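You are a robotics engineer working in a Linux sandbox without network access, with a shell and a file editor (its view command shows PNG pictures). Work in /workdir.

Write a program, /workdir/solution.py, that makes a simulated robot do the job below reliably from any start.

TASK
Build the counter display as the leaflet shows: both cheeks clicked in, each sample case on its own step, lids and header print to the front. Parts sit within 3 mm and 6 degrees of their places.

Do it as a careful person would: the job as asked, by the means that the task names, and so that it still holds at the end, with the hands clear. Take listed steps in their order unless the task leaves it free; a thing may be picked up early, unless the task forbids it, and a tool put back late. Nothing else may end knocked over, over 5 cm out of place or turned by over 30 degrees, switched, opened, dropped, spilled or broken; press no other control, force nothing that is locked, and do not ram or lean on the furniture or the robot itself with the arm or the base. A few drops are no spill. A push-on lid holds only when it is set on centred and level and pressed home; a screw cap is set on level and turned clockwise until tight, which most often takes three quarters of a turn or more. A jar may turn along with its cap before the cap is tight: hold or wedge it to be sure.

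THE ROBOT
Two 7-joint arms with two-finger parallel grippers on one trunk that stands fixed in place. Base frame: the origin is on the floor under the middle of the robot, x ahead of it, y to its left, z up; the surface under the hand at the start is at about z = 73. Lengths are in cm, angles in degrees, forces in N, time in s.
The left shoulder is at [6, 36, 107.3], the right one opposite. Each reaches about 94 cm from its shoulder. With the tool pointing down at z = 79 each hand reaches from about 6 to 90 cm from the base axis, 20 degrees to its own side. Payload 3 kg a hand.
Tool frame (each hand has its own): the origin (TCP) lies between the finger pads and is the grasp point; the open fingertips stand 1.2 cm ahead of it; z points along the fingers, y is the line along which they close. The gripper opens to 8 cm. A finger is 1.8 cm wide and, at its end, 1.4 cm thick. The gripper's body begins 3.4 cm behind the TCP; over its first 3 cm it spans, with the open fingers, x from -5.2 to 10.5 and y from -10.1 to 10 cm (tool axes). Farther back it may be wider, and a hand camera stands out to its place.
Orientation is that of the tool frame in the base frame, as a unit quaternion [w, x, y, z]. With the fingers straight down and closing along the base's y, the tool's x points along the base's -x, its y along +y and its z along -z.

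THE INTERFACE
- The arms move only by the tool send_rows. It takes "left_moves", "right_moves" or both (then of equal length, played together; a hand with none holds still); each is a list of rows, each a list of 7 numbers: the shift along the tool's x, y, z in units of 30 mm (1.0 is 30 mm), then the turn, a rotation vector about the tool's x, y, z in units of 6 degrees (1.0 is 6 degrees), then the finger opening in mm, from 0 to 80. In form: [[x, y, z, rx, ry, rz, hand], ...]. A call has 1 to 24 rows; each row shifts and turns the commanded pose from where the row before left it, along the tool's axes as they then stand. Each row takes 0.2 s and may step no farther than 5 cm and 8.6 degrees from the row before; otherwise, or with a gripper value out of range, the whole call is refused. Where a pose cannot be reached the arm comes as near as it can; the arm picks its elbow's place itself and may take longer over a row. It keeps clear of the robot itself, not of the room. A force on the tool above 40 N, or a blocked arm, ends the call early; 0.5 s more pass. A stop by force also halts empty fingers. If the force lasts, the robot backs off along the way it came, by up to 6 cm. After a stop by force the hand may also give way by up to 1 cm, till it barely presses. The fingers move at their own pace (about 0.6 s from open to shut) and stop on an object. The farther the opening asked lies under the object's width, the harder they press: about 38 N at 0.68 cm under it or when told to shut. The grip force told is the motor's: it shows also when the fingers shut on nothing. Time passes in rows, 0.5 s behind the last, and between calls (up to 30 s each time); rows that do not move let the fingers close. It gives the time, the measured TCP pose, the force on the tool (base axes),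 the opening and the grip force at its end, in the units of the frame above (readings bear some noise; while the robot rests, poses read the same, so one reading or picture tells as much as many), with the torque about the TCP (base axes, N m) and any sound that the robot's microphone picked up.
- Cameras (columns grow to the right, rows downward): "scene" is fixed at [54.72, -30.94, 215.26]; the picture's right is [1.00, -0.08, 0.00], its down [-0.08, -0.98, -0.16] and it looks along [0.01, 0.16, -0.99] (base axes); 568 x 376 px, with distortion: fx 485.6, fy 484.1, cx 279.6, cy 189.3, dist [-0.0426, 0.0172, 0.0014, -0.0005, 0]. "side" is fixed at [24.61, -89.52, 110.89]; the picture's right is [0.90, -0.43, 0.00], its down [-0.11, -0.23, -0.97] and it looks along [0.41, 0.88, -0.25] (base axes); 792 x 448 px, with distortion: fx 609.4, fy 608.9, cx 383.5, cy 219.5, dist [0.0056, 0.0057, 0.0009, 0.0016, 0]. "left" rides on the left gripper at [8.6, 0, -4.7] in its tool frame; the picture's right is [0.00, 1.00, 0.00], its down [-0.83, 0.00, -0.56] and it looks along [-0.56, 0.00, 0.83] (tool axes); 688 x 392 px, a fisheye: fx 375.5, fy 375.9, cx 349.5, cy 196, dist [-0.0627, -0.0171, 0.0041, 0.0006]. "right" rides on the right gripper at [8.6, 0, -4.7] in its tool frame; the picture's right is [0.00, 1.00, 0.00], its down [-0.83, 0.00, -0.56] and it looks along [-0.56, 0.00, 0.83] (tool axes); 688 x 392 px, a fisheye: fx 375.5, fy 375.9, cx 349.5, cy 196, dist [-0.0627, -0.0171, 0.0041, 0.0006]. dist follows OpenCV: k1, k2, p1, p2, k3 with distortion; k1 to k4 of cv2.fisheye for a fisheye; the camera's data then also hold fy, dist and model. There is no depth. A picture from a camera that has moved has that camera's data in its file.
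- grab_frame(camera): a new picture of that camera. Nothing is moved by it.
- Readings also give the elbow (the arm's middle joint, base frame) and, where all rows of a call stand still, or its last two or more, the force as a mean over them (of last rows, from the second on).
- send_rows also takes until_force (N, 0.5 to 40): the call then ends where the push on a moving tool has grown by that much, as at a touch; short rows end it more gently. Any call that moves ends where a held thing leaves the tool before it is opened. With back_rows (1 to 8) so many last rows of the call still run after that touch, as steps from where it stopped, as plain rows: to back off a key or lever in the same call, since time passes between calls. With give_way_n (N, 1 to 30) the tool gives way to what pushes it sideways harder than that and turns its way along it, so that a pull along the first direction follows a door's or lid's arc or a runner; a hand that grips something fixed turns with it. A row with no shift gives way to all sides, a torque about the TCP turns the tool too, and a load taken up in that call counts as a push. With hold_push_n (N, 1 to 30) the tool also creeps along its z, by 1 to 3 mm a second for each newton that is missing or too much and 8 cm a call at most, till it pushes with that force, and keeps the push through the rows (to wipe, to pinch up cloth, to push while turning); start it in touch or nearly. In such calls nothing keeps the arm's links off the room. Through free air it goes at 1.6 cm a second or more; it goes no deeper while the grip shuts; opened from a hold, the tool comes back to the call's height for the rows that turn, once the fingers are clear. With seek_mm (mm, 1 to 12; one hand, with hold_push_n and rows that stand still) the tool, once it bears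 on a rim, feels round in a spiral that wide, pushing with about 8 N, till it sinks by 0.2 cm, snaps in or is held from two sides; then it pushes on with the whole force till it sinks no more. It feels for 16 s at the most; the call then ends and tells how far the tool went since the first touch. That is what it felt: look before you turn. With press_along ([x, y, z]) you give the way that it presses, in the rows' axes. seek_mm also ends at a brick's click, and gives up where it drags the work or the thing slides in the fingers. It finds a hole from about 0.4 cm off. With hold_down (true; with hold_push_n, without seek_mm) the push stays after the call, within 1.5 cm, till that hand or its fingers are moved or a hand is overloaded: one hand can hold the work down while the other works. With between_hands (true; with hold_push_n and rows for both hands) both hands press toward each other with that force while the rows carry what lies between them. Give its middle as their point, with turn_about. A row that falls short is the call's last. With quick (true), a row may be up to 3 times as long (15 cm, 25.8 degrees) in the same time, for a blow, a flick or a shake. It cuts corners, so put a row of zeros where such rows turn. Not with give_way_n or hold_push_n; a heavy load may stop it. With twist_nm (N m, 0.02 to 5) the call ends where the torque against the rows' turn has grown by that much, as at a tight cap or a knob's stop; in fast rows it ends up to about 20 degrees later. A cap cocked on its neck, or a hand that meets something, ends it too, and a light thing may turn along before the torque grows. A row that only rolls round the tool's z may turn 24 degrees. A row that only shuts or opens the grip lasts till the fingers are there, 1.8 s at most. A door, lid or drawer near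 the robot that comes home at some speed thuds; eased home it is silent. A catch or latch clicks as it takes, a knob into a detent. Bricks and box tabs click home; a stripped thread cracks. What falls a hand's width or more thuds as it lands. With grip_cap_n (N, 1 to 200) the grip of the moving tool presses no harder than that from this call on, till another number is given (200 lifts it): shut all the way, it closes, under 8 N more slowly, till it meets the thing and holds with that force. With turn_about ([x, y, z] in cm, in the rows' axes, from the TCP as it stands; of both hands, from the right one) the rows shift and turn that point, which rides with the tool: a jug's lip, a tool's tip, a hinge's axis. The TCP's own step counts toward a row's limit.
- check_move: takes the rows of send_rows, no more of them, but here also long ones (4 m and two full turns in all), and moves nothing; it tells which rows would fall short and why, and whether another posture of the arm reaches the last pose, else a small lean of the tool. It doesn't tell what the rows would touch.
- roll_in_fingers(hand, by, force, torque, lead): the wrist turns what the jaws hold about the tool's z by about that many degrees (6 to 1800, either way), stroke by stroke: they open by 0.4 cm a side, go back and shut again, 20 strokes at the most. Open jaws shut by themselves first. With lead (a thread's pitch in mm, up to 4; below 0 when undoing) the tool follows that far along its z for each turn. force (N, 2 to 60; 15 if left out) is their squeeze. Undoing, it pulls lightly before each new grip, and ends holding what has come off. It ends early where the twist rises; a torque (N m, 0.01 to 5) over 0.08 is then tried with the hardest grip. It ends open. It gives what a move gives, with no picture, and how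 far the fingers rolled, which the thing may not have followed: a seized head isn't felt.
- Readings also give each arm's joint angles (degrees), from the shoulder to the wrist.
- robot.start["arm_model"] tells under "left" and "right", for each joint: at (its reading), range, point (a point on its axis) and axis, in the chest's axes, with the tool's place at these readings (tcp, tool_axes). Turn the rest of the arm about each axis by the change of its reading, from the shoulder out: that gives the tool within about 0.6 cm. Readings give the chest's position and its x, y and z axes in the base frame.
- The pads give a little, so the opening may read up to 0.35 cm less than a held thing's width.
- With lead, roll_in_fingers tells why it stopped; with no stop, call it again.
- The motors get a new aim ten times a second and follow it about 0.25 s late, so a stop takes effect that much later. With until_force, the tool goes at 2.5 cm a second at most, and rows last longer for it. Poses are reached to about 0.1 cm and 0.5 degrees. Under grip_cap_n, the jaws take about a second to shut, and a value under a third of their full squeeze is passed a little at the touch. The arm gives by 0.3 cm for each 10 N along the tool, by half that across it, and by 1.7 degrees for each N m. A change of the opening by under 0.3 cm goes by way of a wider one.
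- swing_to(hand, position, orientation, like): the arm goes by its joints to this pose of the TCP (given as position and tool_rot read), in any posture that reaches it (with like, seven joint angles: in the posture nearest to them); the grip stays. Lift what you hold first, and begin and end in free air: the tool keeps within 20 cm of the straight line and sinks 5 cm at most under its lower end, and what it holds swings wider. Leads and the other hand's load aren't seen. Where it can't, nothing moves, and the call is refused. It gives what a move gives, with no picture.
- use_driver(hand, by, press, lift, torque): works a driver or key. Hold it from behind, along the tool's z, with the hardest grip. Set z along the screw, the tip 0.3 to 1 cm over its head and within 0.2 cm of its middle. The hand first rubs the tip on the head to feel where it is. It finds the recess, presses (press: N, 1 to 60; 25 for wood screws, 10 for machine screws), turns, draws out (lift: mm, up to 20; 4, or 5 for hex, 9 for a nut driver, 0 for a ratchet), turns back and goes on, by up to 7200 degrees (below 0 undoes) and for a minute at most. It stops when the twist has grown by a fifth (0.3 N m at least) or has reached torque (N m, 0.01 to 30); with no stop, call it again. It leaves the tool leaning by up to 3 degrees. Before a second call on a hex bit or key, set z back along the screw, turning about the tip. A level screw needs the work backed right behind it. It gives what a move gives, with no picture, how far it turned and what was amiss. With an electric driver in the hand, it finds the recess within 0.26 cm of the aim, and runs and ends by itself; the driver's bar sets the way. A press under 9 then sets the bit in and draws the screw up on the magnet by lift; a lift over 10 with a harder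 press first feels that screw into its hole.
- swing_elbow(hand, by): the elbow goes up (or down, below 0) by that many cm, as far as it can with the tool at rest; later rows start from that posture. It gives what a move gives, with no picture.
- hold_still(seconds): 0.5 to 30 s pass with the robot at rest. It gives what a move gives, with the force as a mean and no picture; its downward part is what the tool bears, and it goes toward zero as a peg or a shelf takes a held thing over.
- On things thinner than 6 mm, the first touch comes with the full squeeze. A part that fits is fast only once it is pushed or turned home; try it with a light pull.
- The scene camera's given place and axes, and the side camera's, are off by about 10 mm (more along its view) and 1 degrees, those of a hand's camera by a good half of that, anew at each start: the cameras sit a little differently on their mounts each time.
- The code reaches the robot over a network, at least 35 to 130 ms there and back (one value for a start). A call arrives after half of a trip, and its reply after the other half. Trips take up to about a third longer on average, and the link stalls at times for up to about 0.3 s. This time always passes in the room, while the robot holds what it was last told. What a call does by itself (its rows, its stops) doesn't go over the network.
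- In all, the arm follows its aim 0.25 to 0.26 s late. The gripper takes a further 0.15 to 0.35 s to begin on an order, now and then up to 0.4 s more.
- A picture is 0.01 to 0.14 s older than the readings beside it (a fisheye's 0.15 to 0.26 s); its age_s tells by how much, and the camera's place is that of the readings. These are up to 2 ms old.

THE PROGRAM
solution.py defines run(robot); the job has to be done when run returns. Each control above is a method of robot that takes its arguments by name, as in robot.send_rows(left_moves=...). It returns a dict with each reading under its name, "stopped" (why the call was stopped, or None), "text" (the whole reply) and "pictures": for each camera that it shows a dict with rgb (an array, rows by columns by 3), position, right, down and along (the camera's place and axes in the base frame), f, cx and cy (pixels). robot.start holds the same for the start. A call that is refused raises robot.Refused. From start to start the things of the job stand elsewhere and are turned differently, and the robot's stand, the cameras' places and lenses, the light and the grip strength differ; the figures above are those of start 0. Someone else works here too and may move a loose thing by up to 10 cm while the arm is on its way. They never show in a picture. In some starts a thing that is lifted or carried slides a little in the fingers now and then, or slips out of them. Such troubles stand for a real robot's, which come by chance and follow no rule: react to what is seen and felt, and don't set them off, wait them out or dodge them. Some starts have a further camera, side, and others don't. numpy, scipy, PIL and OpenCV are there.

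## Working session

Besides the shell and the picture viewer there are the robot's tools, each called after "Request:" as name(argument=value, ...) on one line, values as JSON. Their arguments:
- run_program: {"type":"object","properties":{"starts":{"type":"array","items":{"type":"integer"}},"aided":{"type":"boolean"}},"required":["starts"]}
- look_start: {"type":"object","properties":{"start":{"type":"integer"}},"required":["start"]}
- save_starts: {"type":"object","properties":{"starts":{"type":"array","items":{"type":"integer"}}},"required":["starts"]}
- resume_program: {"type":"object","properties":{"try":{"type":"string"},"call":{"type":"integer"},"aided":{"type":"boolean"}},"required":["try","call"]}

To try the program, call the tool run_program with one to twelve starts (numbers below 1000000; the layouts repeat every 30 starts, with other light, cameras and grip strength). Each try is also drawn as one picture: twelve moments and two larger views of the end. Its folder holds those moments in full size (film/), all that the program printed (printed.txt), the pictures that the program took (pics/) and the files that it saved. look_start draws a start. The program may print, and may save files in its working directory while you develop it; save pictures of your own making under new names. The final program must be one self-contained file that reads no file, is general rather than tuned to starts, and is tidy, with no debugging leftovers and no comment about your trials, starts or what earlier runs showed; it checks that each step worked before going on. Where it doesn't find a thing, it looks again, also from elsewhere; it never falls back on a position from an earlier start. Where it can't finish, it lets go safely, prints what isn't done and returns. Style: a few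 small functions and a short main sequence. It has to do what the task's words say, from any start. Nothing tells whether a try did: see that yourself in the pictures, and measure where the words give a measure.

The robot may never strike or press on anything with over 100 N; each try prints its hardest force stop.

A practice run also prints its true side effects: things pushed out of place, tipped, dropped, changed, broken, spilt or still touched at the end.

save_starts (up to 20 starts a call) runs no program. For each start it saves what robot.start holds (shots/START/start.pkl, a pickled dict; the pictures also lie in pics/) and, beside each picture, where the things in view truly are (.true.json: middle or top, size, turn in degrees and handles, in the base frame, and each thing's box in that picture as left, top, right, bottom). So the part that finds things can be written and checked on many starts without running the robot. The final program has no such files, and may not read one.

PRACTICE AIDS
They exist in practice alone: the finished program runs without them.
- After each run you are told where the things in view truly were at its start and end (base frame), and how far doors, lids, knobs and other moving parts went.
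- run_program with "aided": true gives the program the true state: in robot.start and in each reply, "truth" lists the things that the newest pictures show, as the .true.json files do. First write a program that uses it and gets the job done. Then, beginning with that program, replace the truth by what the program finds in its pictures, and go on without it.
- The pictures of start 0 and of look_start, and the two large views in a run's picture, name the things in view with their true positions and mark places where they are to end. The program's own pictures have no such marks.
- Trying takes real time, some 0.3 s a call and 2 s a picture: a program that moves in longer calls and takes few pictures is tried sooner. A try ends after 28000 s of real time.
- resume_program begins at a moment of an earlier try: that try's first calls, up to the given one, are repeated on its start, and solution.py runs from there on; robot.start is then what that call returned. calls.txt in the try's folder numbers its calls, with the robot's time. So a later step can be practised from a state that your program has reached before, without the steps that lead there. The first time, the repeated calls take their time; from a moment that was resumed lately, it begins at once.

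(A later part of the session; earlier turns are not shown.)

```bash
cd /workdir && cat src/e_survey.py src/h_main.py
```

```text
# ---------------------------------------------------------------- surveying the kit

MOUNT_PLAY = (0.6, 0.6, 0.6, 0.7, 0.7, 0.7)        # sigmas of shifts and turns, as fit takes them
FOOT_PLAY = (0.3, 0.3, 0.001, 0.001, 0.001, 1)
STANDING = (0.4, 0.4, 0.02, 0.01, 1, 2)
IN_FINGERS = (0.03, 0.25, 0.25, 2, 0.2, 0.2)
SEATED = (0.05, 0.05, 0.2, 1, 0.5, 0.5)
ON_BOARD = (0.4, 0.4, 0.02, 0.01, 0.01, 2)
ANYHOW = (0.4, 0.4, 0.4, 4, 4, 4)
ON_STEP = (0.3, 0.3, 0.01, 0.01, 0.01, 1)
# Looks of the left hand, mirrored for the right one: point on the board, distance, yaw, lean.
FOOT_LOOKS = (((-3, 0, 4), 30, 30, 10), ((-3, 0, 4), 27, 0, -15), ((0, 0, 4), 30, -50, 28),
              ((-2, 0, 4), 27, -90, 0), ((-4, 6, 4), 28, -90, -20))
SIDE_LOOKS = (((-4, 28, 4), 30, -10, -10), ((-12, 28, 4), 27, -90, -20), ((4, 28, 4), 27, -90, -20))
INNER_LOOKS = (((-4, 16, 4), 30, 0, -10), ((-2, 14, 4), 30, -90, 10))
LETTERED = 1.5                                     # least print contrast of a lettered face


def tour(bench, arm, looks, aside):
    return [bench.look(arm, bench.board, (x, arm.side * y, z), distance + abs(aside) / 5, arm.side * (yaw + aside), lean)
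            for (x, y, z), distance, yaw, lean in looks]


def keep_looking(survey, *arguments):
    """Runs a survey, and again from other places while it does not find its things."""
    for aside in (0, 20):
        try:
            return survey(*arguments, aside)
        except Trouble as trouble:
            print(trouble)
    return survey(*arguments, -20)


def calibrate(bench, arm, views):
    """Finds how a hand's camera really sits, so that all its views agree on where the foot is."""
    foot, corners, sightings = bench.foot, np.array([(-10, 7, 2), (-10, -7, 2), (9, 7, 10), (9, -7, 10)]), []
    for view in views:
        ghost = Part("foot", FOOT, foot.pose)
        search([view], bench.parts[1:], ghost, (2.4, 2.4, 2.4, 0, 0, 0), (0.3, 0.3, 0.6, 1, 1, 1), 3)
        fit([view], [ghost] + bench.parts[1:], {ghost: (0.7, 0.7, 0.7, 1.5, 1.5, 2)}, (7, 5, 3, 2))
        sightings.append((view.tool @ MOUNT, apply(inv(view.pose) @ ghost.pose, corners), support([view], [ghost], ghost) ** 2))

    def misses(x):
        mount, placed = pose(x[:3], x[3:6]), apply(foot.pose @ pose((*x[6:8], 0), (0, 0, x[8])), corners)
        return np.concatenate([weight * (apply(T @ mount, seen) - placed).ravel() / 0.15 for T, seen, weight in sightings]
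                              + [x / (*MOUNT_PLAY, 2, 2, 3)])

    x = least_squares(misses, np.zeros(9), loss="soft_l1").x
    arm.camera.local, foot.local = MOUNT @ pose(x[:3], x[3:6]), foot.pose @ pose((*x[6:8], 0), (0, 0, x[8]))
    fit(views, bench.parts, {arm.camera: MOUNT_PLAY, foot: FOOT_PLAY}, (5, 3, 2, 2))
    if support(views, bench.parts, foot) < 0.7:
        raise Trouble("the foot was not found")


def survey_foot(bench, cheeks, aside):
    """Finds the foot and the cheeks beside it, and calibrates both cameras."""
    foot, views = bench.foot, []
    foot.local, bench.parts = pose((62, 0, BOARD)), [foot]
    for side, arm in bench.arms.items():
        arm.go(tool((48 + aside / 4, side * 22, 114), 0, -8))
    overview = [arm.picture() for arm in bench.arms.values()]
    search(overview, [], foot, (20, 20, 0, 0, 0, 24), (1, 1, 1, 1, 1, 4), 5)
    for cheek, side in zip(cheeks, bench.arms):
        cheek.put(foot.pose @ pose((0, side * 16, 0), (0, 0, 90)))
        search(overview, [foot], cheek, (5, 8, 0, 0, 0, 8), (0.5, 1, 1, 1, 1, 4), 5)
    bench.parts, bench.board = [foot] + cheeks, foot.pose
    for arm, first in zip(bench.arms.values(), overview):
        bench.park(bench.arms[-arm.side])
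        own = tour(bench, arm, FOOT_LOOKS, aside / 2)
        calibrate(bench, arm, own + [first])
        views += own
    bench.park(bench.arms[-1])
    for cheek in cheeks:
        search(views, [foot], cheek, (1.2, 6, 0, 0, 0, 3), (0.15, 0.3, 1, 1, 1, 1), 3)
        fit(views, bench.parts, {cheek: STANDING}, (2.5, 2, 2))
    free = {foot: FOOT_PLAY, **{cheek: STANDING for cheek in cheeks}, **{arm.camera: MOUNT_PLAY for arm in bench.arms.values()}}
    fit(views + overview, bench.parts, free, (2.5, 2, 2))
    check_found(views, bench.parts, cheeks)
    bench.board = foot.pose
    return overview


def check_found(views, parts, sought, least=0.5):
    for part in sought:
        if support(views, parts, part) < least or not possible(views, parts, part):
            raise Trouble(f"the {part.name} was not found")


def survey_plates(bench, lips, header, overview, aside):
    """Finds the lips and the header on the left of the board."""
    views, frame = tour(bench, bench.arms[1], SIDE_LOOKS, aside) + overview[:1], bench.board
    known = [part for part in bench.parts if part not in lips + [header]]
    header.put(frame @ pose((0, 28, 0)))
    search(views + overview[1:], known, header, (18, 10, 0, 0, 0, 12), (0.6, 0.6, 1, 1, 1, 6), 5)
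    search(views, known, header, (0.8, 0.8, 0, 0, 2, 4), (0.1, 0.2, 1, 1, 1, 1), 3)
    bench.parts = known + [header]
    fit(views, bench.parts, {header: STANDING}, (2.5, 2, 2))
    check_found(views, bench.parts, [header])
    seen = [Part(lips[0].name, LIP, T) for T in tops_of(views, frame, 1, lips[0], bench.parts)]
    if len(seen) < len(lips):
        raise Trouble("not all lips were found")
    for lip in seen:
        fit(views, bench.parts + seen, {lip: ON_BOARD}, (2.5, 2))
    best = sorted(seen, key=lambda lip: -support(views, bench.parts + seen, lip))[:len(lips)]
    for lip, found in zip(lips, sorted(best, key=lambda lip: -lip.pose[0, 3])):
        lip.put(found.pose)
    bench.parts += lips
    check_found(views, bench.parts, lips)


def rails(board, plates):
    """The board's back rim, the table's front edge, and the pairs of rails between which the plates stand."""
    bounds = (14.2, 20, -44, 44, -1, 2.4), (-27, -20.5, -44, 44, -1, 0.8)
    found = [Part("bound", boxes(size, gap=2), board) for size in bounds]
    for plate in plates:
        half, height = {"cheek": (6, 1.2), "lip": (4.25, 1.2), "header": (4.25, 2.2)}[plate.kind]
        slot = plate.shape.size[0] / 2 + 0.1
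        pair = [(s * slot, s * (slot + 0.65), -half, half, 0, height) for s in (1, -1)]
        found.append(Part("holder", boxes(*pair), upright(plate.pose)))
    return found


def survey_cases(bench, cases, aside):
    views = tour(bench, bench.arms[-1], SIDE_LOOKS, aside)
    locate(bench, views, cases, -1)
    check_found(views, bench.parts, cases, 0.6)


def tops_of(views, frame, side, part, known, flat=False, lift=0.0):
    """Free poses at which a lip or case seems to stand or to lie flat, that high over the board; best first."""
    thick, long, high = part.shape.size
    size, lie = ((high, long, thick), pose((high / 2, 0, thick / 2), (0, -90, 0))) if flat else ((thick, long, high), np.eye(4))
    tops = [T @ lie for T in itertools.islice(find_tops(views, up(frame, lift), side, part.name.split()[0], size, known), 8)]
    return [T for T in tops if clearance(part.shape, T, [other for other in known if other.kind != part.kind]) > -0.1 - flat
            and all(norm(T[:3, 3] - other.pose[:3, 3]) > 1.5 + abs(lift) for other in known)
            and apply(inv(frame) @ T, part.shape.middle)[0] > -21]


def guesses(views, frame, side, part, known, fallen):
    """Rough poses of a part on one side of the board: standing on it, or else in other ways."""
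    if part.kind in ("cheek", "header"):
        part.put(upright(part.pose))
        search(views, known, part, (10, 8, 1.2 * fallen, 0, 36 * fallen, 18), (0.6, 0.8, 1.2, 1, 6, 6), 5)
        return [part.pose]
    if not fallen:
        return tops_of(views, frame, side, part, known)[:4]
    found = [part.pose] + [T for flat, lift in itertools.product((True, False), (0, 1.2))
                           for T in tops_of(views, frame, side, part, known, flat, lift)[:2]]
    for yaw in range(0, 180, 45) if part.kind == "case" else ():         # its glossy lid may mirror the lamps
        part.put(frame @ pose((-2, 24 * side, 2), (0, 0, yaw)) @ pose((4, 0, 0), (0, -90, 0)))
        search(views, [], part, (0.8, 15, 15, 20, 0, 0), (0.8, 0.8, 0.8, 5, 1, 1), 7)
        found.append(part.pose)
    return found


def possible(views, parts, part):
    """Whether a part can be at its pose: not in the board, not in another part, and a case where its colour shows."""
    points, others = apply(part.pose, part.shape.points), [other for other in parts if other is not part]
    lowest = BOARD - 1.2 * (apply(part.pose, part.shape.middle)[2] < BOARD + 1)          # beside the board it lies lower
    if min(clearance(part.shape, part.pose, others), points[:, 2].min() - lowest) < -0.35:
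        return False
    near = 0.8 if part.kind == "lip" else 0.3
    if any((outside(apply(inv(other.pose), points), other.shape.solids) < near).mean() > 0.5 for other in others):
        return False
    return part.kind != "case" or part.name.startswith(colour_of(views, others, part))


def refined(views, parts, part, T, tilted):
    """How well a part fits the views near a pose, and where."""
    part.put(T)
    if tilted:
        search(views, parts, part, (2.8, 2, 1.2, 0, 36, 10), (0.4, 1, 0.4, 1, 6, 5), 5)
        search(views, parts, part, (0.4, 0.8, 0.4, 9, 4, 4), (0.2, 0.4, 0.2, 3, 2, 2), 3)
    else:
        search(views, parts, part, (2, 1.5, 0, 0, 0, 14), (0.2, 0.3, 1, 1, 1, 2), 3)
    fit(views, parts, {part: ANYHOW if tilted else ON_BOARD}, (3, 2, 2))
    return support(views, parts, part) * possible(views, parts, part), part.pose


def locate(bench, views, sought, side):
    """Finds parts on one side of the board; one that does not stand on it is sought lying or leaning."""
    known = [part for part in bench.parts if part not in sought]
    for fallen, part in itertools.product((False, True), reversed(sought)):
        known = [other for other in known if other is not part]
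        found = [refined(views, known + [part], part, upright(part.pose), False)]
        if not fallen or found[0][0] < 0.75:
            found += [refined(views, known + [part], part, T, fallen)
                      for T in guesses(views, bench.board, side, part, known, fallen)]
        score, best = max(found, key=lambda option: option[0])
        if part.kind == "case" and abs(best[2, 0]) > 0.75 and 0.4 < score < 0.85:
            found += [refined(views, known + [part], part, best @ part.flip(axis), True) for axis in range(3)]
            score, best = max(found, key=lambda option: option[0])
        part.put(best)
        known += [part] * (score > 0.5)
    bench.parts = [part for part in sought if part not in known] + known


def side_of(bench, part):
    return 1 if apply(inv(bench.board), part.pose[:3, 3])[1] > 0 else -1


def relocate(bench, part, aside):
    """Seeks a part on its side of the board, and with it the neighbours that are no longer where they were."""
    side = side_of(bench, part)
    views = tour(bench, bench.arms[side], SIDE_LOOKS + INNER_LOOKS, aside)
    loose = [other for other in bench.parts if other.place is not None and other.base is None and side_of(bench, other) == side]
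    locate(bench, views, [other for other in loose if other is part or support(views, bench.parts, other) < 0.5], side)
    check_found(views, bench.parts, [part], 0.6)


def read_face(bench, part, aside):
    """Turns the pose of a case or the header so that its lettered face is its front."""
    if abs(heading(part.pose)) > 90:
        part.put(part.pose @ turn(180))
    arm, height, lean = bench.arms[side_of(bench, part)], part.shape.size[2], 4.5 * (part.kind == "header")
    view = bench.look(arm, part.pose, (-1.2, 0, 0.65 * height), 10 + height, aside, -abs(aside) / 2)
    if track([view], bench.parts, part, STANDING, (1, 1, 0, 0, lean, 6), (0.1, 0.1, 1, 1, 1.5, 1.5)) < 0.4:
        raise Trouble(f"the {part.name} is no longer where it was")
    contrast = print_contrast(view, part, bench.parts)
    if not contrast:
        raise Trouble(f"the face of the {part.name} cannot be seen")
    part.put(part.pose @ turn(180 * (contrast < LETTERED)))


def track_foot(bench, views):
    if track(views, bench.things(), bench.foot, FOOT_PLAY, (1.5, 1.5, 0, 0, 0, 4), (0.15, 0.15, 1, 1, 1, 1), 3) < 0.55:
        raise Trouble("the foot is no longer where it was")


def find_foot(bench, aside):
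    """Looks for the foot with the free hands, far around if it is not where it was."""
    views = [bench.look(arm, bench.foot.pose, (0, 0, 4), 34, side * 35 + aside, 10, shy=bool(bench.arms[-side].load))
             for side, arm in bench.arms.items() if not arm.load]
    try:
        track_foot(bench, views)
    except Trouble:
        search(views, bench.things(), bench.foot, (12, 12, 0, 0, 0, 24), (0.8, 0.8, 1, 1, 1, 4), 5)
        track_foot(bench, views)
    return views


# ---------------------------------------------------------------- the job

COLOURS = ("black", "red", "yellow", "green", "blue")          # the leaflet's order, from the front
PATIENCE = 4                                                   # how often the same trouble is put up with


def take(bench, part):
    """Gets a part into a hand; a lip that has fallen among the others is left for last."""
    if part.base is None and part.kind == "lip" and lies(part):
        other = next((lip for lip in bench.parts if lip.kind == "lip" and lip.base is None and not lies(lip)), part)
        part.local, other.local, part.origin = other.local, part.local, other.origin
    if part.base is None and lies(part):
        fetch(bench, part)
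        return
    if part.base is None and part.kind == "case" and abs(part.pose[2, 0]) > 0.3:
        stand_up(bench, part)
    if part.base is None and part.kind in ("case", "header"):
        keep_looking(read_face, bench, part)
    pick(bench, part, bench.foot.pose @ part.place, HANDLING[part.kind].rim)


def put_in(bench, part):
    """Takes a part from wherever it is to its place; tells whether it then sits right."""
    if not sits_right(bench, part):
        if not isinstance(part.base, Arm):
            take(bench, part)
        if part.base.width > part.shape.size[0] + 1.7:
            hand_over(bench, part.base)
        arm = part.base
        insert(bench, arm)
        let_go(arm, bench.foot)
        inspect(bench, arm, part)
    return sits_right(bench, part)


def put_back(bench, arm):
    """Sets the load down where it was taken from."""
    goal = arm.load.origin @ inv(arm.load.local)
    bench.travel(arm, up(goal, 11))
    arm.feel(up(goal, -1), 5)
    let_go(arm)


def back_off(arm):
    """Opens an empty hand that may still be around something, and lifts it clear."""
    if not arm.load and arm.opening < 8:
        arm.fingers(max(arm.opening, 3.3))
        with contextlib.suppress(OutOfReach):
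            arm.go(up(arm.aim, 5), 2)


def look_again(bench, part):
    """Finds the foot and a part anew after a failed step: in the fingers, in its place or on the board."""
    over_place = part.base is not None or norm((part.pose - bench.foot.pose @ part.place)[:2, 3]) < 3
    if part.base is None and part.origin is not None:
        part.put(part.origin)
    for arm in bench.arms.values():
        back_off(arm)
    views = keep_looking(find_foot, bench)
    if isinstance(part.base, Arm):
        return
    side = side_of(bench, part)
    if over_place:
        with contextlib.suppress(Trouble):
            return inspect(bench, bench.arms[side], part, *views)
        part.put(part.origin)
    keep_looking(relocate, bench, part)


def persist(step, bench, part):
    """Repeats a step on a part until it has worked; a grip with which it fails twice is given up."""
    lost, holders, troubles = False, [None], collections.Counter()
    for _ in range(12):
        try:
            if lost:
                if isinstance(part.base, Arm) and holders[-2:] == [part.base] * 2:
                    put_back(bench, part.base)
                    holders.append(None)
                look_again(bench, part)
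            if step(bench, part):
                return
            lost = False
        except Trouble as trouble:
            print(trouble)
            lost, holders = True, holders + [part.base]
            troubles[str(trouble)] += 1
            if troubles[str(trouble)] > PATIENCE:
                break
    raise Trouble(f"the {part.name} could not be put in")


def clear_hands(bench):
    """Sets down what a hand still holds, where it was taken from, and parks both hands."""
    for arm in bench.arms.values():
        with contextlib.suppress(Trouble):
            if arm.load:
                put_back(bench, arm)
        with contextlib.suppress(Trouble):
            back_off(arm)
            bench.park(arm)


def kit():
    """The parts with their places on the foot, in the leaflet's order."""
    cheeks = [Part(f"{name} cheek", cheek_shape(side), place=pose((0, side * 7, 0.6), (0, 0, 90)))
              for name, side in (("left", 1), ("right", -1))]
    lips = [Part("white lip", LIP, place=pose((4 * step - 10.06, 0, 1.8 + 2 * step))) for step in range(5)]
    cases = [Part(f"{colour} case", CASE, place=pose((4 * step - 8, 0, 1.8 + 2 * step))) for step, colour in enumerate(COLOURS)]
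    return cheeks, lips, cases, Part("header", HEADER, place=pose((10, 0, 9.8)))


def run(robot):
    bench = Bench(robot)
    cheeks, lips, cases, header = kit()
    parts = cheeks + lips + cases + [header]
    try:
        overview = keep_looking(survey_foot, bench, cheeks)
        keep_looking(survey_plates, bench, lips, header, overview)
        keep_looking(survey_cases, bench, cases)
        bench.rails = rails(bench.board, cheeks + lips + [header])
        for part in parts:
            if part is lips[0]:
                for plate in [header] + [lip for lip in lips if abs(lip.pose[0, 3] - header.pose[0, 3]) < 11]:
                    persist(make_room, bench, plate)
            persist(put_in, bench, part)
    except (Trouble, robot.Refused) as trouble:
        print(f"Stopped: {trouble}.  Not in place:", ", ".join(part.name for part in parts if not sits_right(bench, part)))
    clear_hands(bench)
```

```bash
cd /workdir && cat src/f_job.py
```

```text
# ---------------------------------------------------------------- moving a part

# gap: of the fingers around it; tips: heights of the fingertips on it, the deepest grip first; floor: how low
# over its place the fingertips may come; rim: how deep its place lies; rub: the force that takes it down;
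# shown: the share of its outline that must be seen in its place.
Handling = collections.namedtuple("Handling", "gap tips floor rim rub shown")
HANDLING = {"cheek": Handling(3.0, (6.8, 7.8), 0, 1.2, 6, 0.6),
            "lip": Handling(2.2, (1.6,), 0, 4.5, 10, 0.62),
            "case": Handling(3.3, (4.5, 5.4, 6.35), 6.3, 5.8, 4, 0.4),
            "header": Handling(3.0, (11.4, 12.1, 12.8), 0, 6.3, 10, 0.62)}
GUIDED = 2.0               # a lip with both ends this low is between its rails, and slides down by itself


def tip_height(grip):
    return grip[2, 3] - 1.2 * abs(grip[2, 2]) - 0.9 * abs(grip[2, 0])


def stance(part):
    """The pose that a hand goes by; a part that leans but little is drawn upright by the fingers."""
    return upright(part.pose) if abs(part.pose[2, 0]) < 0.1 else part.pose


def grips(bench, part):
    """Hands and their poses on the top edge of a part, the deepest and plainest first."""
    own, heights = side_of(bench, part), HANDLING[part.kind].tips
    if part.kind == "cheek":
        options = [(own, tool((0, 0.3, 0), -90, 15), tips) for tips in heights]
    else:
        options = itertools.product((own, -own), (1, -1), (0, 1.25, -1.25, 2.5, -2.5, 3.5, 5.4), range(0, 95, 5), heights)
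        options = [(side, tool((0, side * facing * offset, 0), -90 * side * facing, lean), tips)
                   for side, facing, offset, lean, tips
                   in sorted(options, key=lambda o: 6 * (o[0] != own) - 15 * o[1] + abs(o[2]) + o[3] / 6 + 4 * o[4])]
    return [(bench.arms[side], up(T, tips - tip_height(T))) for side, T, tips in options]


def leeway(bench, part, opening, T):
    """How near the open hand comes to the board and the other parts on its way down to a pose."""
    shape, others = hand_shape(opening), [other for other in bench.parts if other is not part]
    return min(apply(T, shape.points)[:, 2].min() - BOARD, *(clearance(shape, up(T, rise), others) for rise in (0, 2, 5)))


def choose_grip(bench, part, goal, rim, can_take):
    """A hand and grip with which a part can be taken and then let down at the goal."""
    way, options = HANDLING[part.kind], grips(bench, part)
    alone = [Part(part.name, part.shape)]
    for least, height in ((0.2, 3.5), (0.2, 2), (0, 1.5)):
        for arm, grip in options:
            top, end = up(goal @ grip, rim + height), up(goal @ grip, max(0, way.floor - tip_height(grip)))
            if (arm.reaches(top) and arm.reaches(end) and can_take(arm, grip, top[2, 3], least)
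                    and clearance(hand_shape(way.gap), grip, alone) > 0.3 and leeway(bench, part, way.gap, end) > least):
                return arm, grip
    raise Trouble(f"no hand can take the {part.name} to its place")


def take_hold(arm, part, grip):
    """Shuts the fingers on a part, which they square up with the hand."""
    arm.fingers(0)
    if not 0.5 * part.shape.size[0] < arm.width < part.shape.size[0] + 0.5:
        raise Trouble(f"the fingers missed the {part.name}")
    _, y, z, roll, _, _ = six(grip @ inv(arm.pose) @ part.pose)
    arm.load = part
    part.put(arm.pose @ inv(grip) @ pose((0, y, z), (roll, 0, 0)), arm)


def pick(bench, part, goal, rim):
    """Grips a part for a move to the goal; one that stands on the board is looked at once more from just above."""
    way = HANDLING[part.kind]

    def can_take(arm, grip, level, least):
        T = stance(part) @ grip
        return arm.reaches(T) and arm.reaches(up(T, level - T[2, 3])) and leeway(bench, part, way.gap, T) > least

    arm, grip = choose_grip(bench, part, goal, rim, can_take)
    above = way.tips[-1] + 3.5 - tip_height(grip)
    wider = [way.gap + more for more in (0.5, 1) if leeway(bench, part, way.gap + more, stance(part) @ grip) > 0.6]
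    arm.opening = max([way.gap] + wider)
    bench.travel(arm, stance(part) @ up(grip, above))
    lean = 5 * (part.kind == "header")
    if part.base is None and track([arm.picture()], bench.parts, part, (0.2, 0.02, 0.01, 0.01, 0.2 + lean / 5, 1),
                                   (0.6, 0, 0, 0, lean, 2), (0.05, 1, 1, 1, 0.5, 1)) < 0.42:
        raise Trouble(f"the {part.name} is no longer where it was")
    part.origin = stance(part)
    arm.go(part.origin @ up(grip, above - 0.5))
    if arm.feel(part.origin @ grip, 4, 0.5):
        raise Trouble(f"the fingers met something at the {part.name}")
    take_hold(arm, part, grip)


def let_go(arm, base=None):
    part, arm.load = arm.load, None
    part.put(part.pose, base)
    arm.fingers(min(8, max(HANDLING[part.kind].gap, arm.width + 0.7)))
    arm.go(up(arm.aim, 5.5), 2)


def side_view(bench, arm, part):
    """The free hand's picture of a part, slantwise from the front; both hands also find the foot anew."""
    cheek = part.kind == "cheek"
    frame = pose(apply(part.pose, (0, 4 * cheek, 3)), (0, 0, heading(bench.foot.pose)))
    view = bench.look(bench.arms[-arm.side], frame, (0, 0, 0), 28, arm.side * (40 + 20 * cheek), 28, shy=True)
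    track_foot(bench, [view, arm.picture()])
    return view


def gauge(bench, arm):
    """Measures how the load lies in the fingers."""
    view = side_view(bench, arm, arm.load)
    if track([view], bench.things(), arm.load, IN_FINGERS, (0, 1.5, 3.6, 9, 0, 0), (1, 0.1, 0.1, 1.5, 1, 1)) < 0.5:
        raise Trouble(f"the {arm.load.name} cannot be made out in the fingers")


def beside(bench, part, gap):
    """A part's place; for a cheek that much farther from the steps."""
    return bench.foot.pose @ pose((0, gap * np.sign(part.place[1, 3]), 0)) @ part.place


def leave_row(bench, arm):
    """Takes a case out of the row and away from the board's edges, so that it is raised where nothing loose stands."""
    x, y, z = apply(inv(bench.board), arm.load.pose[:3, 3])
    if abs(y) > 17 and z < 3:
        for shift in ((0, AISLE * np.sign(y) - y, 3.5 - z), (np.clip(x, -5, 3) - x, 0, 0)):
            goal = pose(bench.board[:3, :3] @ shift) @ arm.aim
            path = [up(T, goal[2, 3] - T[2, 3]) for T in steps(arm.aim, goal, 1)]
            for T in list(itertools.takewhile(lambda T: arm.reaches(T) and bench.room(arm, T) > 0.5, path))[-1:]:
                arm.go(T)


def hover(bench, arm):
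    """Carries the load over its place."""
    part = arm.load
    poses = [up(beside(bench, part, 1.3), HANDLING[part.kind].rim + height) @ inv(part.local) for height in (3.5, 2.5, 1.5)]
    arm.go(up(arm.aim, 2), 0.7)
    if part.kind == "case":
        leave_row(bench, arm)
    bench.travel(arm, next((T for T in poses if arm.reaches(T)), poses[-1]))


def enter(arm, home):
    """Dips the load's near corner into the opening, feels for the end wall and levels it there."""
    part, way = arm.load, HANDLING[arm.load.kind]
    near, half = np.sign(apply(inv(part.local), MOUNT[:3, 3])[1]), part.shape.size[1] / 2
    tilt = math.degrees(0.6 / half)
    push, play = (0.45, 0.12) if part.kind == "cheek" else (0.15, -0.05)    # past the wall, and back from it

    def hand(outward, height, tilt):
        corner = pose((0, near * (half + outward), way.rim + height), (-near * tilt, 0, 0))
        return home @ corner @ pose((0, -near * half, 0)) @ inv(part.local)

    arm.settle(hand(-0.45, 0.7, tilt))
    if arm.feel(hand(-0.45, -0.6, tilt), 3):
        return False
    arm.feel(hand(push, -0.6, tilt), 3, 0.08)
    outward = near * apply(inv(home) @ part.pose, (0, near * half, 0))[1] - half
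    arm.feel(hand(max(outward - play, -0.05), -0.6, 0), 5, angle=1)
    return apply(inv(home) @ part.pose, (0, -near * half, 0))[2] < way.rim - 0.3


def slot_in(bench, arm):
    """Lets a plate down into its slots, and presses a cheek until it snaps; tells whether that worked."""
    part, snaps = arm.load, arm.snaps
    home = beside(bench, part, 0.1)
    if not enter(arm, home):
        return False
    arm.lower(part.pose[2, 3] - home[2, 3] + 0.6, HANDLING[part.kind].rub)
    height = part.pose[2, 3] - home[2, 3]
    if part.kind == "lip" and 0.35 < height < GUIDED:
        gauge(bench, arm)
        return apply(inv(home) @ part.pose, [(0, -6.55, 0), (0, 6.55, 0)])[:, 2].max() < GUIDED
    if part.kind != "cheek":
        return height < 0.35
    for force in (18, 26):
        if arm.snaps == snaps and part.pose[2, 3] - home[2, 3] < 0.6:
            arm.lower(1.4, force, 0.15)
    part.clicked = arm.snaps > snaps
    return part.clicked


def set_down(bench, arm):
    """Lowers a case behind its lip, clear of the next step; tells whether it got there."""
    part, way = arm.load, HANDLING["case"]
    home, lowest = bench.foot.pose @ part.place, way.floor - tip_height(inv(part.local))

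    def steer(x, height):
        for _ in range(8):
            arm.go(home @ pose((x, 0, height)) @ inv(part.local), 2)
            if norm(apply(inv(home), part.pose[:3, 3])[:2] - (x, 0)) < 0.08:
                break

    steer(-0.2, min(part.pose[2, 3] - home[2, 3], way.rim + 1))
    if arm.feel(home @ pose((-0.2, 0, max(lowest, 0.4))) @ inv(part.local), way.rub):
        return False
    if lowest > 0.4:            # the fingers may go no deeper: the case slides down, and they take it by its top
        grip = up(inv(part.local), lowest)
        arm.load = None
        part.put(up(part.pose, home[2, 3] - part.pose[2, 3]))
        arm.fingers(way.gap)
        take_hold(arm, part, grip)
        arm.go(up(arm.aim, 0.3))
    steer(0, 0.15)
    return True


def insert(bench, arm):
    """Takes the load to its place; a case is only gauged if it does not go in at once."""
    part = arm.load
    if part.kind == "case":
        if (abs(six(inv(bench.foot.pose @ part.place) @ part.pose)) < (1, 1, 1, 9, 9, 9)).all():
            arm.go(up(arm.aim, 0.35))
        else:
            hover(bench, arm)
            track_foot(bench, [arm.picture()])
        if set_down(bench, arm):
            return
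    for _ in range(3):
        hover(bench, arm)
        gauge(bench, arm)
        if (set_down if part.kind == "case" else slot_in)(bench, arm):
            return
    raise Trouble(f"the {part.name} does not go in")


def inspect(bench, arm, part, *more_views):
    """Measures how a part that has been let go sits in its place, and which way a case faces."""
    part.put(bench.foot.pose @ part.place, bench.foot)
    if part.kind == "case":
        views = [arm.picture(), bench.look(arm, part.pose, (-1.2, 0, 5.2), 20, 0, 10), *more_views]
        track_foot(bench, views)
        seen = track(views, bench.things(), part, ON_STEP, (0.6, 0.5, 0, 0, 0, 4), (0.1, 0.1, 1, 1, 1, 1))
        if (print_contrast(views[1], part, bench.parts) or LETTERED) < LETTERED:
            part.local = part.local @ turn(180)
    else:
        views = [side_view(bench, arm, part), *more_views]
        seen = track(views, bench.things(), part, SEATED, (0, 0, 4.5, 4, 0, 0), (1, 1, 0.1, 1, 1, 1))
    if seen < HANDLING[part.kind].shown:
        part.put(part.pose)
        raise Trouble(f"the {part.name} is not to be seen in its place")
    if part.kind != "case" and sits_right(bench, part):
        part.local = part.place


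def sits_right(bench, part):
    if part.base is not bench.foot:
        return False
    x, y, z, roll, _, yaw = six(inv(part.place) @ part.local)
    if part.kind == "case":
        return math.hypot(x, y) < 0.14 and abs(yaw) < 4
    return part.clicked if part.kind == "cheek" else -0.6 < z < 0.3 and abs(roll) < 3


def make_room(bench, plate):
    """Slides the header inward along its holder, or a lip outward, so that a hand gets at the lip's middle."""
    y = apply(inv(bench.board), plate.pose[:3, 3])[1]
    goal = pose(bench.board[:3, 1] * ({"header": 19.6, "lip": 30.6}[plate.kind] - y)) @ upright(plate.pose)
    if not isinstance(plate.base, Arm):
        pick(bench, plate, goal, 0)
    arm = plate.base
    arm.go(up(arm.aim, 0.15))
    arm.go(up(goal, 0.15) @ inv(plate.local), 1)
    arm.lower(0.6, 3)
    let_go(arm)
    plate.origin = plate.pose
    if plate.kind == "header":
        read_face(bench, plate, 0)
    return True
```

```bash
cd /workdir && cat src/g_rescue.py src/z_dev.py; cat f.sh stage.sh; free -m
```

```text
# ---------------------------------------------------------------- a lip or case that has fallen over

# The open fingers only just span a case: the near one pushes it along at its middle while the far one is
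# let down behind it.  Push, depth and tilt on that way:
WEDGE = ((-0.6, -2.5, 6), (-0.6, 0.5, 6), (1.5, 0.4, 5.5), (2.3, 0.4, 0), (2.7, 1.4, 0))
SPREAD = 4.0                                       # of fingers that press on a part to draw it along
LYING = (0.02, 0.3, 0.3, 2, 0.3, 0.3)
APPROACH = pose((12, 0, -9))                       # from where a hand comes to take a part from the other one


def lies(part):
    return abs(part.pose[2, 0]) > {"lip": 0.26, "case": 0.75}.get(part.kind, 1)


def lying_frame(part):
    """A frame in the middle of a lying part: y along it, z out of a case's upper face or straight up."""
    middle = part.pose @ pose((0, 0, part.shape.middle[2]))
    return middle @ pose(rot=(0, 90 * np.sign(middle[2, 0]), 0)) if part.kind == "case" else upright(middle)


def flat_on_board(case):
    frame = lying_frame(case)
    return up(upright(frame), BOARD + 1.25 - frame[2, 3]) @ inv(frame) @ case.pose


def propped(case):
    """Whether a lying case rests on something, where it would tip or turn under the fingers."""
    frame = lying_frame(case)
    return frame[2, 2] < 0.997 or frame[2, 3] > BOARD + 1.65


def facing_away(T):
    """That pose made upright, and turned round if it faces the robot."""
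    return upright(T) @ turn(180 * (abs(heading(T)) > 90))


def obstacles(bench, part):
    """What may be in the way at a part, the nearest first."""
    others = bench.rails + [other for other in bench.parts if other is not part]
    return sorted(others, key=lambda other: clearance(part.shape, part.pose, [other]))


def clear(shape, T, others, margin):
    return all(clearance(shape, T, [other]) > margin for other in others)


def edge_grip(arm, part, others):
    """An opening and a way down by which a hand can take a lying part by its long edges; or None."""
    frame, options = lying_frame(part), []
    leftward = part.pose[:3, 1] if part.kind == "case" else (-arm.side / 2, 1, 0)
    sides = sorted((frame, frame @ turn(180)), key=lambda T: -arm.side * T[:3, 1] @ leftward)
    if part.kind == "lip":
        width, drop = 3.8 * abs(part.pose[2, 0]), 1.9 * abs(part.pose[2, 2]) + 0.15
        for depth, side, lean, offset in itertools.product((0.8, 0.4, 0, -0.5), sides, (20, 10, 0), (5, 4.2, 5.6, 3.5)):
            T = side @ tool((0, offset, 0), -90, lean)
            tips = max(BOARD + 0.1, frame[2, 3] + offset * (side[:3, 1] @ part.pose[:3, 1]) * part.pose[2, 1] - drop - depth)
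            options.append((round(width + 1.8, 1), [up(T, tips + rise - tip_height(T)) for rise in (3.5, 0)]))
    elif not propped(part):
        top = 1.2 if part.pose[2, 0] > 0 else 0.95          # the upper edge of its sides, on which the lid stands
        for side, way in itertools.product(sides, (1, -1)):
            if clear(part.shape, pose(-way * WEDGE[-1][0] * side[:3, 0]) @ part.pose, others, -0.5):
                options.append((8.0, [side @ pose((way * (4 - push), 0, top - depth), (0, way * tilt, 0))
                                      @ tool((-way * 4.015, 0, 1.2), -90) for push, depth, tilt in WEDGE]))
    return next(((opening, path) for opening, path in options
                 if all(arm.reaches(T) and clear(hand_shape(opening), T, others, 0.1) for T in path[::-1])), None)


def look_down(bench, arm, part):
    """Measures a lying part anew from above; a case that seems about flat on the board is taken to be so."""
    frame = lying_frame(part)
    if part.kind == "case" and not propped(part) and frame[2, 3] > BOARD + 0.8:
        part.put(flat_on_board(part))
    view = bench.look(arm, facing_away(frame), (0, 0, 1), 20, -90 * arm.side, -20)
    if track([view], bench.parts, part, LYING, (0, 2, 2, 9, 0, 0), (1, 0.2, 0.2, 3, 1, 1), 3) < 0.5:
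        raise Trouble(f"the {part.name} is no longer where it was")
    return view


def read_upper_face(bench, part, view):
    """Turns the pose of a lying case to match its lid; if that is underneath, its ends have kept their sides."""
    if part.pose[:3, 1] @ (bench.board if part.origin is None else part.origin)[:3, 1] < 0:
        part.put(part.pose @ part.flip(0))
    if part.pose[2, 0] < 0:
        part.put(part.pose @ part.flip(1))
    lid_down = part.pose
    options = [(LETTERED + 0.3, lid_down)]
    for axis in (1, 2):
        part.put(lid_down @ part.flip(axis))
        fit([view], bench.parts, {part: LYING}, (4, 3, 2))
        options.append((print_contrast(view, part, bench.parts) or 0, part.pose))
    part.put(max(options, key=lambda option: option[0])[1])
    fit([view], bench.parts, {part: LYING}, (4, 3, 2))


def draw_along(bench, arm, path):
    """Sets the fingertips on what lies under the first pose, and presses on it along the others."""
    arm.opening = SPREAD
    bench.travel(arm, up(path[0], 1.5))
    if arm.lower(2.8, 3):
        arm.send([up(T, arm.aim[2, 3] - T[2, 3]) for T in path], hold_push_n=6)
        arm.aim = arm.pose
    arm.go(up(arm.aim, 3))


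def drag_ways(bench, arm, part, frame, others):
    """Free ways of a lying part's frame to spots at which it can be gripped, the shortest first."""
    lie, landed = (inv(frame) @ T for T in (part.pose, flat_on_board(part) if part.kind == "case" else part.pose))
    snug = min(0, clearance(part.shape, part.pose, others)) - 0.2
    x0, y0, z, _, _, yaw0 = six(inv(bench.board) @ frame)

    def at(x, y, yaw):
        return bench.board @ pose((x, y, z), (0, 0, yaw))

    spots = itertools.product(x0 + np.arange(-24, 25, 2), [*(y0 + np.arange(-28, 29, 2)), AISLE * arm.side], (yaw0, 0))
    spots = sorted(spots, key=lambda spot: abs(np.subtract(spot, (x0, y0, yaw0))) @ (1, 1, 0.1))
    for margin, (x, y, yaw) in itertools.product((0.45, 0.1) if part.kind == "case" else (-1,), spots):
        goal = at(x, y, yaw)
        if (-15.5 < x < 14 and 10 < y * arm.side < 42.5 and clear(part.shape, goal @ landed, others, min(snug, -0.3))
                and clear(part.shape, goal @ landed, bench.rails, margin)
                and all(edge_grip(arm, Part(part.name, part.shape, pose((miss, miss, 0)) @ goal @ landed), others)
                        for miss in (0.3, -0.3))):
            for corner in itertools.starmap(at, itertools.product((x, x0, x - 4), (y, y0), (yaw, yaw0))):
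                path = steps(frame, corner, 0.5, 3) + steps(corner, goal, 0.5, 3)
                if all(clear(part.shape, T @ lie, others, snug) for T in path[::2]):
                    yield [frame] + path


def drag(bench, arm, part):
    """Draws a lying part to the nearest spot at which it can be gripped."""
    frame, others = facing_away(lying_frame(part)), obstacles(bench, part)
    top = apply(inv(frame) @ part.pose, part.shape.points)[:, 2].max() + 0.15
    hands = [tool((aside * part.shape.size[2] / 6, along, top + 1.2)) for along in (0, 2, -2) for aside in (0, 1, -1)]
    if part.kind == "case":
        hands += [tool((0, along, top + 1.2), -90 * arm.side) for along in (0, 2, -2)]
    for path in drag_ways(bench, arm, part, frame, others):
        for hand in hands:
            if all(arm.reaches(T @ hand) and clear(hand_shape(SPREAD), T @ hand, others, 0.05) for T in path[::2]):
                draw_along(bench, arm, [T @ hand for T in path])
                part.put(path[-1] @ inv(frame) @ part.pose)
                return
    raise Trouble(f"the {part.name} lies where the fingers cannot get at it")


def stand_up(bench, part):
    """Tips a case that leans on something back onto its bottom, by its highest edge."""
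    high = np.sign(part.pose[2, 0]) * 1.25
    frame = upright(part.pose @ pose((-high, 0, 0)))
    start, end = facing_away(part.pose @ pose((high, 0, 8))), facing_away(frame @ pose((2 * high, 0, 8)))
    draw_along(bench, bench.arms[side_of(bench, part)], [T @ tool((0, 0, 1.2)) for T in [start] + steps(start, end, 0.2)])
    part.put(frame @ pose((high, 0, 0)))


def squeezed(lip, width):
    """The pose into which shut fingers turn a lying lip about its length: upright, flat or as slanted as it lay."""
    middle = lip.pose @ (lip.flip(1) if lip.pose[2, 2] < 0 else np.eye(4)) @ pose(lip.shape.middle)
    slant = math.degrees(math.atan2(-middle[2, 0], middle[2, 2]))
    wanted = 0 if width < 2 else slant if width < 3.62 else math.copysign(90, slant)
    return middle @ pose(rot=(0, wanted - slant, 0)) @ pose(-lip.shape.middle)


def fetch(bench, part):
    """Takes up a lying lip or case by its long edges; a lip that only leans may be drawn upright by that."""
    arm = bench.arms[side_of(bench, part)]
    view = look_down(bench, arm, part)
    if not edge_grip(arm, part, obstacles(bench, part)):
        drag(bench, arm, part)
        keep_looking(relocate, bench, part)
        view = look_down(bench, arm, part)
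    if part.kind == "case":
        read_upper_face(bench, part, view)
    frame, grip = lying_frame(part), edge_grip(arm, part, obstacles(bench, part))
    if not grip:
        raise Trouble(f"the fingers find no room at the {part.name}")
    arm.opening, path = grip
    part.origin = part.pose
    bench.travel(arm, up(path[0], 0.6))
    arm.settle(path[0])
    for T in path[1:]:
        arm.feel(T, 10 if part.kind == "case" else 3, 0.12)
    arm.fingers(0)
    hand = arm.pose
    arm.go(up(arm.aim, 2), 0.7)
    if arm.width < (7 if part.kind == "case" else 0.15):
        raise Trouble(f"the fingers missed the {part.name}")
    centred = pose(frame[:3, 0] * apply(inv(frame), hand[:3, 3])[0])
    part.put(arm.pose @ inv(hand) @ centred @ (part.pose if part.kind == "case" else squeezed(part, arm.width)), arm)
    if part.kind == "lip" and inv(part.local)[1, 3] * arm.side < 0:
        part.local = part.local @ part.flip(2)
    arm.load, part.origin = part, hand @ part.local


def meeting(giver, taker, grip):
    """A pose of the giving hand at which both hands are equally far from an easy posture; None if there is none."""
    easy = {side: pose(rot=(0, -25, 0)) @ tool((0, 0, 0), -90 * side) for side in (1, -1)}
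    half = six(inv(easy[giver.side]) @ easy[taker.side] @ inv(giver.load.local @ grip))[3:] / 2
    for x, y in itertools.product((56, 60), (0, 5, 10)):
        T = pose((x, giver.side * y, 103)) @ easy[giver.side] @ pose(rot=half)
        taking = T @ giver.load.local @ grip
        if norm(half) < 60 and giver.reaches(T) and taker.reaches(taking) and taker.reaches(taking @ APPROACH):
            return T
    return None


def taking_grip(bench, giver, taker):
    """A grip on the giver's load that keeps the hands well apart and will do at the load's place."""
    part, way = giver.load, HANDLING[giver.load.kind]

    def can_take(arm, grip, *_):
        return (arm is taker and meeting(giver, taker, grip) is not None
                and clearance(hand_shape(way.gap + 1), part.pose @ grip, [giver]) > apart)

    for apart in (1.5, 1, 0.5):
        with contextlib.suppress(Trouble):
            return choose_grip(bench, part, bench.foot.pose @ part.place, way.rim, can_take)[1]
    raise Trouble(f"the other hand cannot take over the {part.name}")


def withdraw(bench, arm, start):
    """Draws an open hand off a part that the other one holds, and parks it."""
    if norm((arm.aim - start)[:3, 3]) < 6:
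        arm.go(start @ pose((0, 0, -4.5)), 0.7)
    arm.go(start @ APPROACH)
    bench.park(arm)


def hand_over(bench, giver):
    """Passes a part that is held by its long edges to the other hand, which takes it by its top."""
    part, taker, way = giver.load, bench.arms[-giver.side], HANDLING[giver.load.kind]
    grip = taking_grip(bench, giver, taker)
    bench.park(taker)
    bench.travel(giver, meeting(giver, taker, grip))
    taker.opening, views = way.gap + 1, [giver.picture()]
    bench.travel(taker, part.pose @ grip @ APPROACH)
    try:
        for _ in range(2):
            views.append(taker.picture())
            if track(views, bench.things(), part, ANYHOW, (1.5, 1.5, 0.3, 0, 12, 12), (0.15, 0.3, 0.3, 1, 3, 2), 3) < 0.5:
                raise Trouble(f"the {part.name} cannot be made out in the fingers")
            grip = taking_grip(bench, giver, taker)
            taker.go(part.pose @ up(grip, way.tips[-1] + 3.5 - tip_height(grip)), 2)
        if taker.feel(part.pose @ grip, 4, 0.5):
            raise Trouble(f"the fingers met something at the {part.name}")
        take_hold(taker, part, grip)
    except Trouble:
        taker.fingers(way.gap + 1)
        withdraw(bench, taker, part.pose @ grip)
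        raise
    giver.load, part.origin = None, bench.board @ pose((-10.5, 15.5 * taker.side, 0))
    giver.fingers(min(8.0, giver.width + 1))
    withdraw(bench, giver, giver.aim)


# ---------------------------------------------------------------- DEV ONLY
import pickle, sys, traceback, time
np.set_printoptions(precision=2, suppress=True, linewidth=200)
D = dict(n=0, truth={}, bench=None, log=[])
kind = lambda p: p.kind
def log(*a):
    D['log'].append(' '.join(str(x) for x in a)); open('log.txt', 'a').write(D['log'][-1] + '\n')
def caller():
    return '/'.join(f.name for f in traceback.extract_stack() if f.name in ('survey_foot','survey_plates','locate','relocate','survey_cases','hand_over','fetch','drag','stand_up','read_face','pick','gauge','inspect','make_room','insert','look_again','clear_hands','enter','set_down'))
def state():
    b = D['bench']
    return [(p.name, p.pose, p.base.name if p.base is not None else None) for p in b.parts], {a.name: (a.pose, a.width, a.camera.local) for a in b.arms.values()}
def picture(self):
    self.read(self.robot.hold_still(seconds=0.5)); self.check_load()
    r = self.robot.grab_frame(camera=self.name)
    t = r.get('truth') or []
    t = t['things'] if isinstance(t, dict) else t
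    D['last_truth'] = t
    D['n'] += 1
    pickle.dump(dict(pic=r['pictures'][self.name], hand=self.name, last={k: v for k, v in self.reply.items() if k not in ('pictures', 'truth')}, truth=t, state=state(), tag=caller()), open('p%03d.pkl' % D['n'], 'wb'))
    log('pic', D['n'], self.name, caller(), 't', self.reply['t'])
    v = View(r['pictures'][self.name], self.camera, self.pose, self.width); v.truth = t; v.n = D['n']
    return v
Arm.picture = picture
_send = Arm.send
def send(self, poses, **o):
    try:
        return _send(self, poses, **o)
    finally:
        logsend(self, poses, o)
def logsend(self, poses, o):
    q = self.reply
    extra = [l for l in q['text'].split('\n') if not l.startswith(('left_', 'right_', 'chest', 't:', 'stops so far', 'left joints', 'right joints'))]
    log('   ', self.name[0], caller(), len(poses), o or '', self.pose[:3, 3], 'e', np.r_[self.pose[:3, 3] - poses[-1][:3, 3], six(self.pose @ inv(poses[-1]))[3:]], 'F', q[self.name + '_ft_force'], q[self.name + '_ft_torque'], 'w', self.width, 't', q['t'], [e[:150].replace('the force on the tool changed by as much as was asked','touch').split('; the commanded')[0] for e in extra] or '')
Arm.send = send
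def true_error(part, views):
    key = {'case': part.name.split()[0] + ' sample', 'foot': 'foot', 'lip': 'lip'}.get(kind(part), part.name)
    c = apply(part.pose, (0, 0, {'case': 4, 'foot': 4.9, 'lip': 1.9, 'header': 7.6, 'cheek': 7.8}[kind(part)]))
    if kind(part) == 'cheek': c = c + part.pose[:3, 0] * (-0.2 if 'left' in part.name else 0.2)
    ts = [t for v in views for t in getattr(v, 'truth', []) if key in t['name']]
    if not ts: return None
    t = min(ts, key=lambda t: norm(c - t['centre']))
    return np.r_[c - t['centre'], (heading(part.pose) - t['yaw']) % 90 if 0 else (heading(part.pose) - t['yaw'] + 45) % 90 - 45, t['tilt']]
_fit = fit
def fit(views, parts, free, reaches=(6, 4, 2.5, 2)):
    before = {p: p.local for p in free}
    _fit(views, parts, free, reaches)
    for p in free:
        if isinstance(p, Part):
            log('  fit', caller(), p.name, [getattr(v,'n',0) for v in views], 'moved', six(inv(before[p]) @ p.local), 'err', true_error(p, views), 'sup', np.array([support([v], parts, p) for v in views]))
_search = search
def search(views, parts, part, *a):
    before = part.local
    _search(views, parts, part, *a)
    log('  search', part.name, 'moved', six(inv(before) @ part.local))
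_track = track
def track(views, parts, part, *a):
    before = part.local
    r = _track(views, parts, part, *a)
    log('TRACK', caller(), part.name, 'moved', six(inv(before) @ part.local), 'err', true_error(part, views), 'sup %.2f' % r)
    return r
_print = print
def print(*a):
    _print(*a, '| pic', D['n']); log('PRINT', *a)
_choose = choose_grip
def choose_grip(bench, part, *a, **k):
    log('WANT', part.name, six(inv(bench.board) @ part.pose))
    t0 = time.process_time()
    arm, grip = _choose(bench, part, *a, **k)
    log('GRIP', part.name, arm.name, grip[:3, 3], 'tips %.2f' % tip_height(grip), 'lean', round(math.degrees(math.acos(min(1, -grip[2, 2])))), 'cpu %.1f' % (time.process_time() - t0))
    return arm, grip
_pc = print_contrast
def print_contrast(view, part, parts):
    r = _pc(view, part, parts); log('  contrast', part.name, r); return r
_cf = check_found
def check_found(views, parts, sought, *a):
    log('FOUND', [(p.name, round(support(views, parts, p), 2)) for p in sought]); _cf(views, parts, sought, *a)
_init = Bench.__init__
def init(self, robot):
    _init(self, robot); D['bench'] = self
Bench.__init__ = init
_re = Arm.raise_elbow
def raise_elbow(self):
    j, T = self.reply[self.name + '_joint angles'], self.pose
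    _re(self)
    if self.reply[self.name + '_joint angles'] is not j: log('ELBOW', self.name, np.array(j), np.array(self.reply[self.name + '_joint angles']), six(inv(T) @ self.pose))
Arm.raise_elbow = raise_elbow
def verdict():
    r = D['bench'].arms[1].robot.grab_frame(camera='scene'); t = r.get('truth') or []
    t = t['things'] if isinstance(t, dict) else t
    pickle.dump(t, open('end.pkl', 'wb'))
_run = run
def run(robot):
    try:
        _run(robot)
    except Exception as e:
        log(traceback.format_exc()); print('EXC', repr(e), caller(), D['n'])
    verdict()
    print('t', D['bench'].arms[1].reply['t'], 'pics', D['n'], 'cpu %.0f' % time.process_time(), 'MB', __import__('resource').getrusage(0).ru_maxrss // 1024)
f () 
{ 
    python lv.py $1 $2 $3 '^(r|l) |PRINT|GRIP|TRACK|FOUND' | sed -E 's/ e \[[^]]*\]//; s/\] \[[^]]*\] w/] w/' | cut -c1-${4:-150}
}
g () 
{ 
    python lv.py $1 $2 $3 "$4" | sed -E 's/ e \[[^]]*\]//; s/\] \[[^]]*\] w/] w/; s/ t [0-9.]+//' | cut -c1-${5:-130}
}
cd /workdir; cat src/[a-z]_*.py x3.py > solution.py; echo "$1" >> solution.py; python -m pyflakes solution.py 2>/dev/null; python -c "import ast;ast.parse(open('solution.py').read())"
               total        used        free      shared  buff/cache   available
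Mem:            3984         360        2834          13        1024        3624
Swap:              0           0           0
```

```bash
cd /workdir && cat t72.py; for r in runs/0{1,2,3}*; do [ -f $r/log.txt ] && grep -H "TRACK.*inspect.* cheek " $r/log.txt | awk -v r=$r '{print $NF, r, $2, $3, $4}'; done | sort -n | head -20; ls runs | tail -14; ls runs/030_start1031 | head -20
```

```text
from show import *
import re
k=kit(); foot=Part('foot',FOOT)
for d in (0,0.6,1.2):
  c=k[0][1]; pts=apply(up(c.place,d),c.shape.points); print('share',(outside(pts,FOOT.solids)<0.3).mean())
for run,ns in (('020_start14',(59,63)),('022_start49',(34,)),('023_start74',(28,)),('025_start101',(55,)),('029_start1005',(50,150)),('029_start1027',(57,77)),('030_start1032',(28,32,36,40,44,48))):
    for n in ns:
        v,P,A=load(run,n-1); foot=P[0]; vs=[v]+[load(run,n-j)[0] for j in (2,3)]
        on=[p for p in P if p.base is foot]; part=max(on,key=lambda p:100*(p.kind=='lip')+p.local[0,3]-p.local[1,3]); place=part.local
        things=P+list(A.values())
        s=track(vs,things,part,SEATED,(0,0,4.5,4,0,0),(1,1,0.1,1,1,1)); print(run,n,part.name,[x.tag for x in vs[1:]],six(inv(place)@part.local)[:4],round(s,2))
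0.44 runs/030_start1032 look_again/inspect right cheek
0.53 runs/030_start1048 inspect left cheek
0.54 runs/030_start1032 look_again/inspect right cheek
0.54 runs/030_start1036 inspect left cheek
0.60 runs/022_start49 inspect right cheek
0.61 runs/026_start124 inspect right cheek
0.62 runs/030_start1032 look_again/inspect right cheek
0.62 runs/030_start1032 look_again/inspect right cheek
0.63 runs/023_start84 inspect right cheek
0.64 runs/030_start1032 look_again/inspect right cheek
0.67 runs/022_start49 look_again/inspect right cheek
0.69 runs/011_start3 look_again/inspect right cheek
0.72 runs/013_start19 inspect left cheek
0.72 runs/013_start27 inspect right cheek
0.75 runs/013_start20 inspect left cheek
0.75 runs/029_start1005 inspect left cheek
0.76 runs/023_start89 inspect right cheek
0.76 runs/024_start104 inspect left cheek
0.77 runs/013_start6 inspect left cheek
0.77 runs/021_start4 inspect right cheek
029_start1027
029_start1029
030_start1031
030_start1032
030_start1033
030_start1035
030_start1036
030_start1037
030_start1041
030_start1046
030_start1048
030_start1050
030_start1056
030_start1057
calls.txt
end.pkl
film
film.png
log.txt
p001.pkl
p002.pkl
p003.pkl
p004.pkl
p005.pkl
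p006.pkl
p007.pkl
p008.pkl
p009.pkl
p010.pkl
p011.pkl
p012.pkl
p013.pkl
p014.pkl
p015.pkl
```

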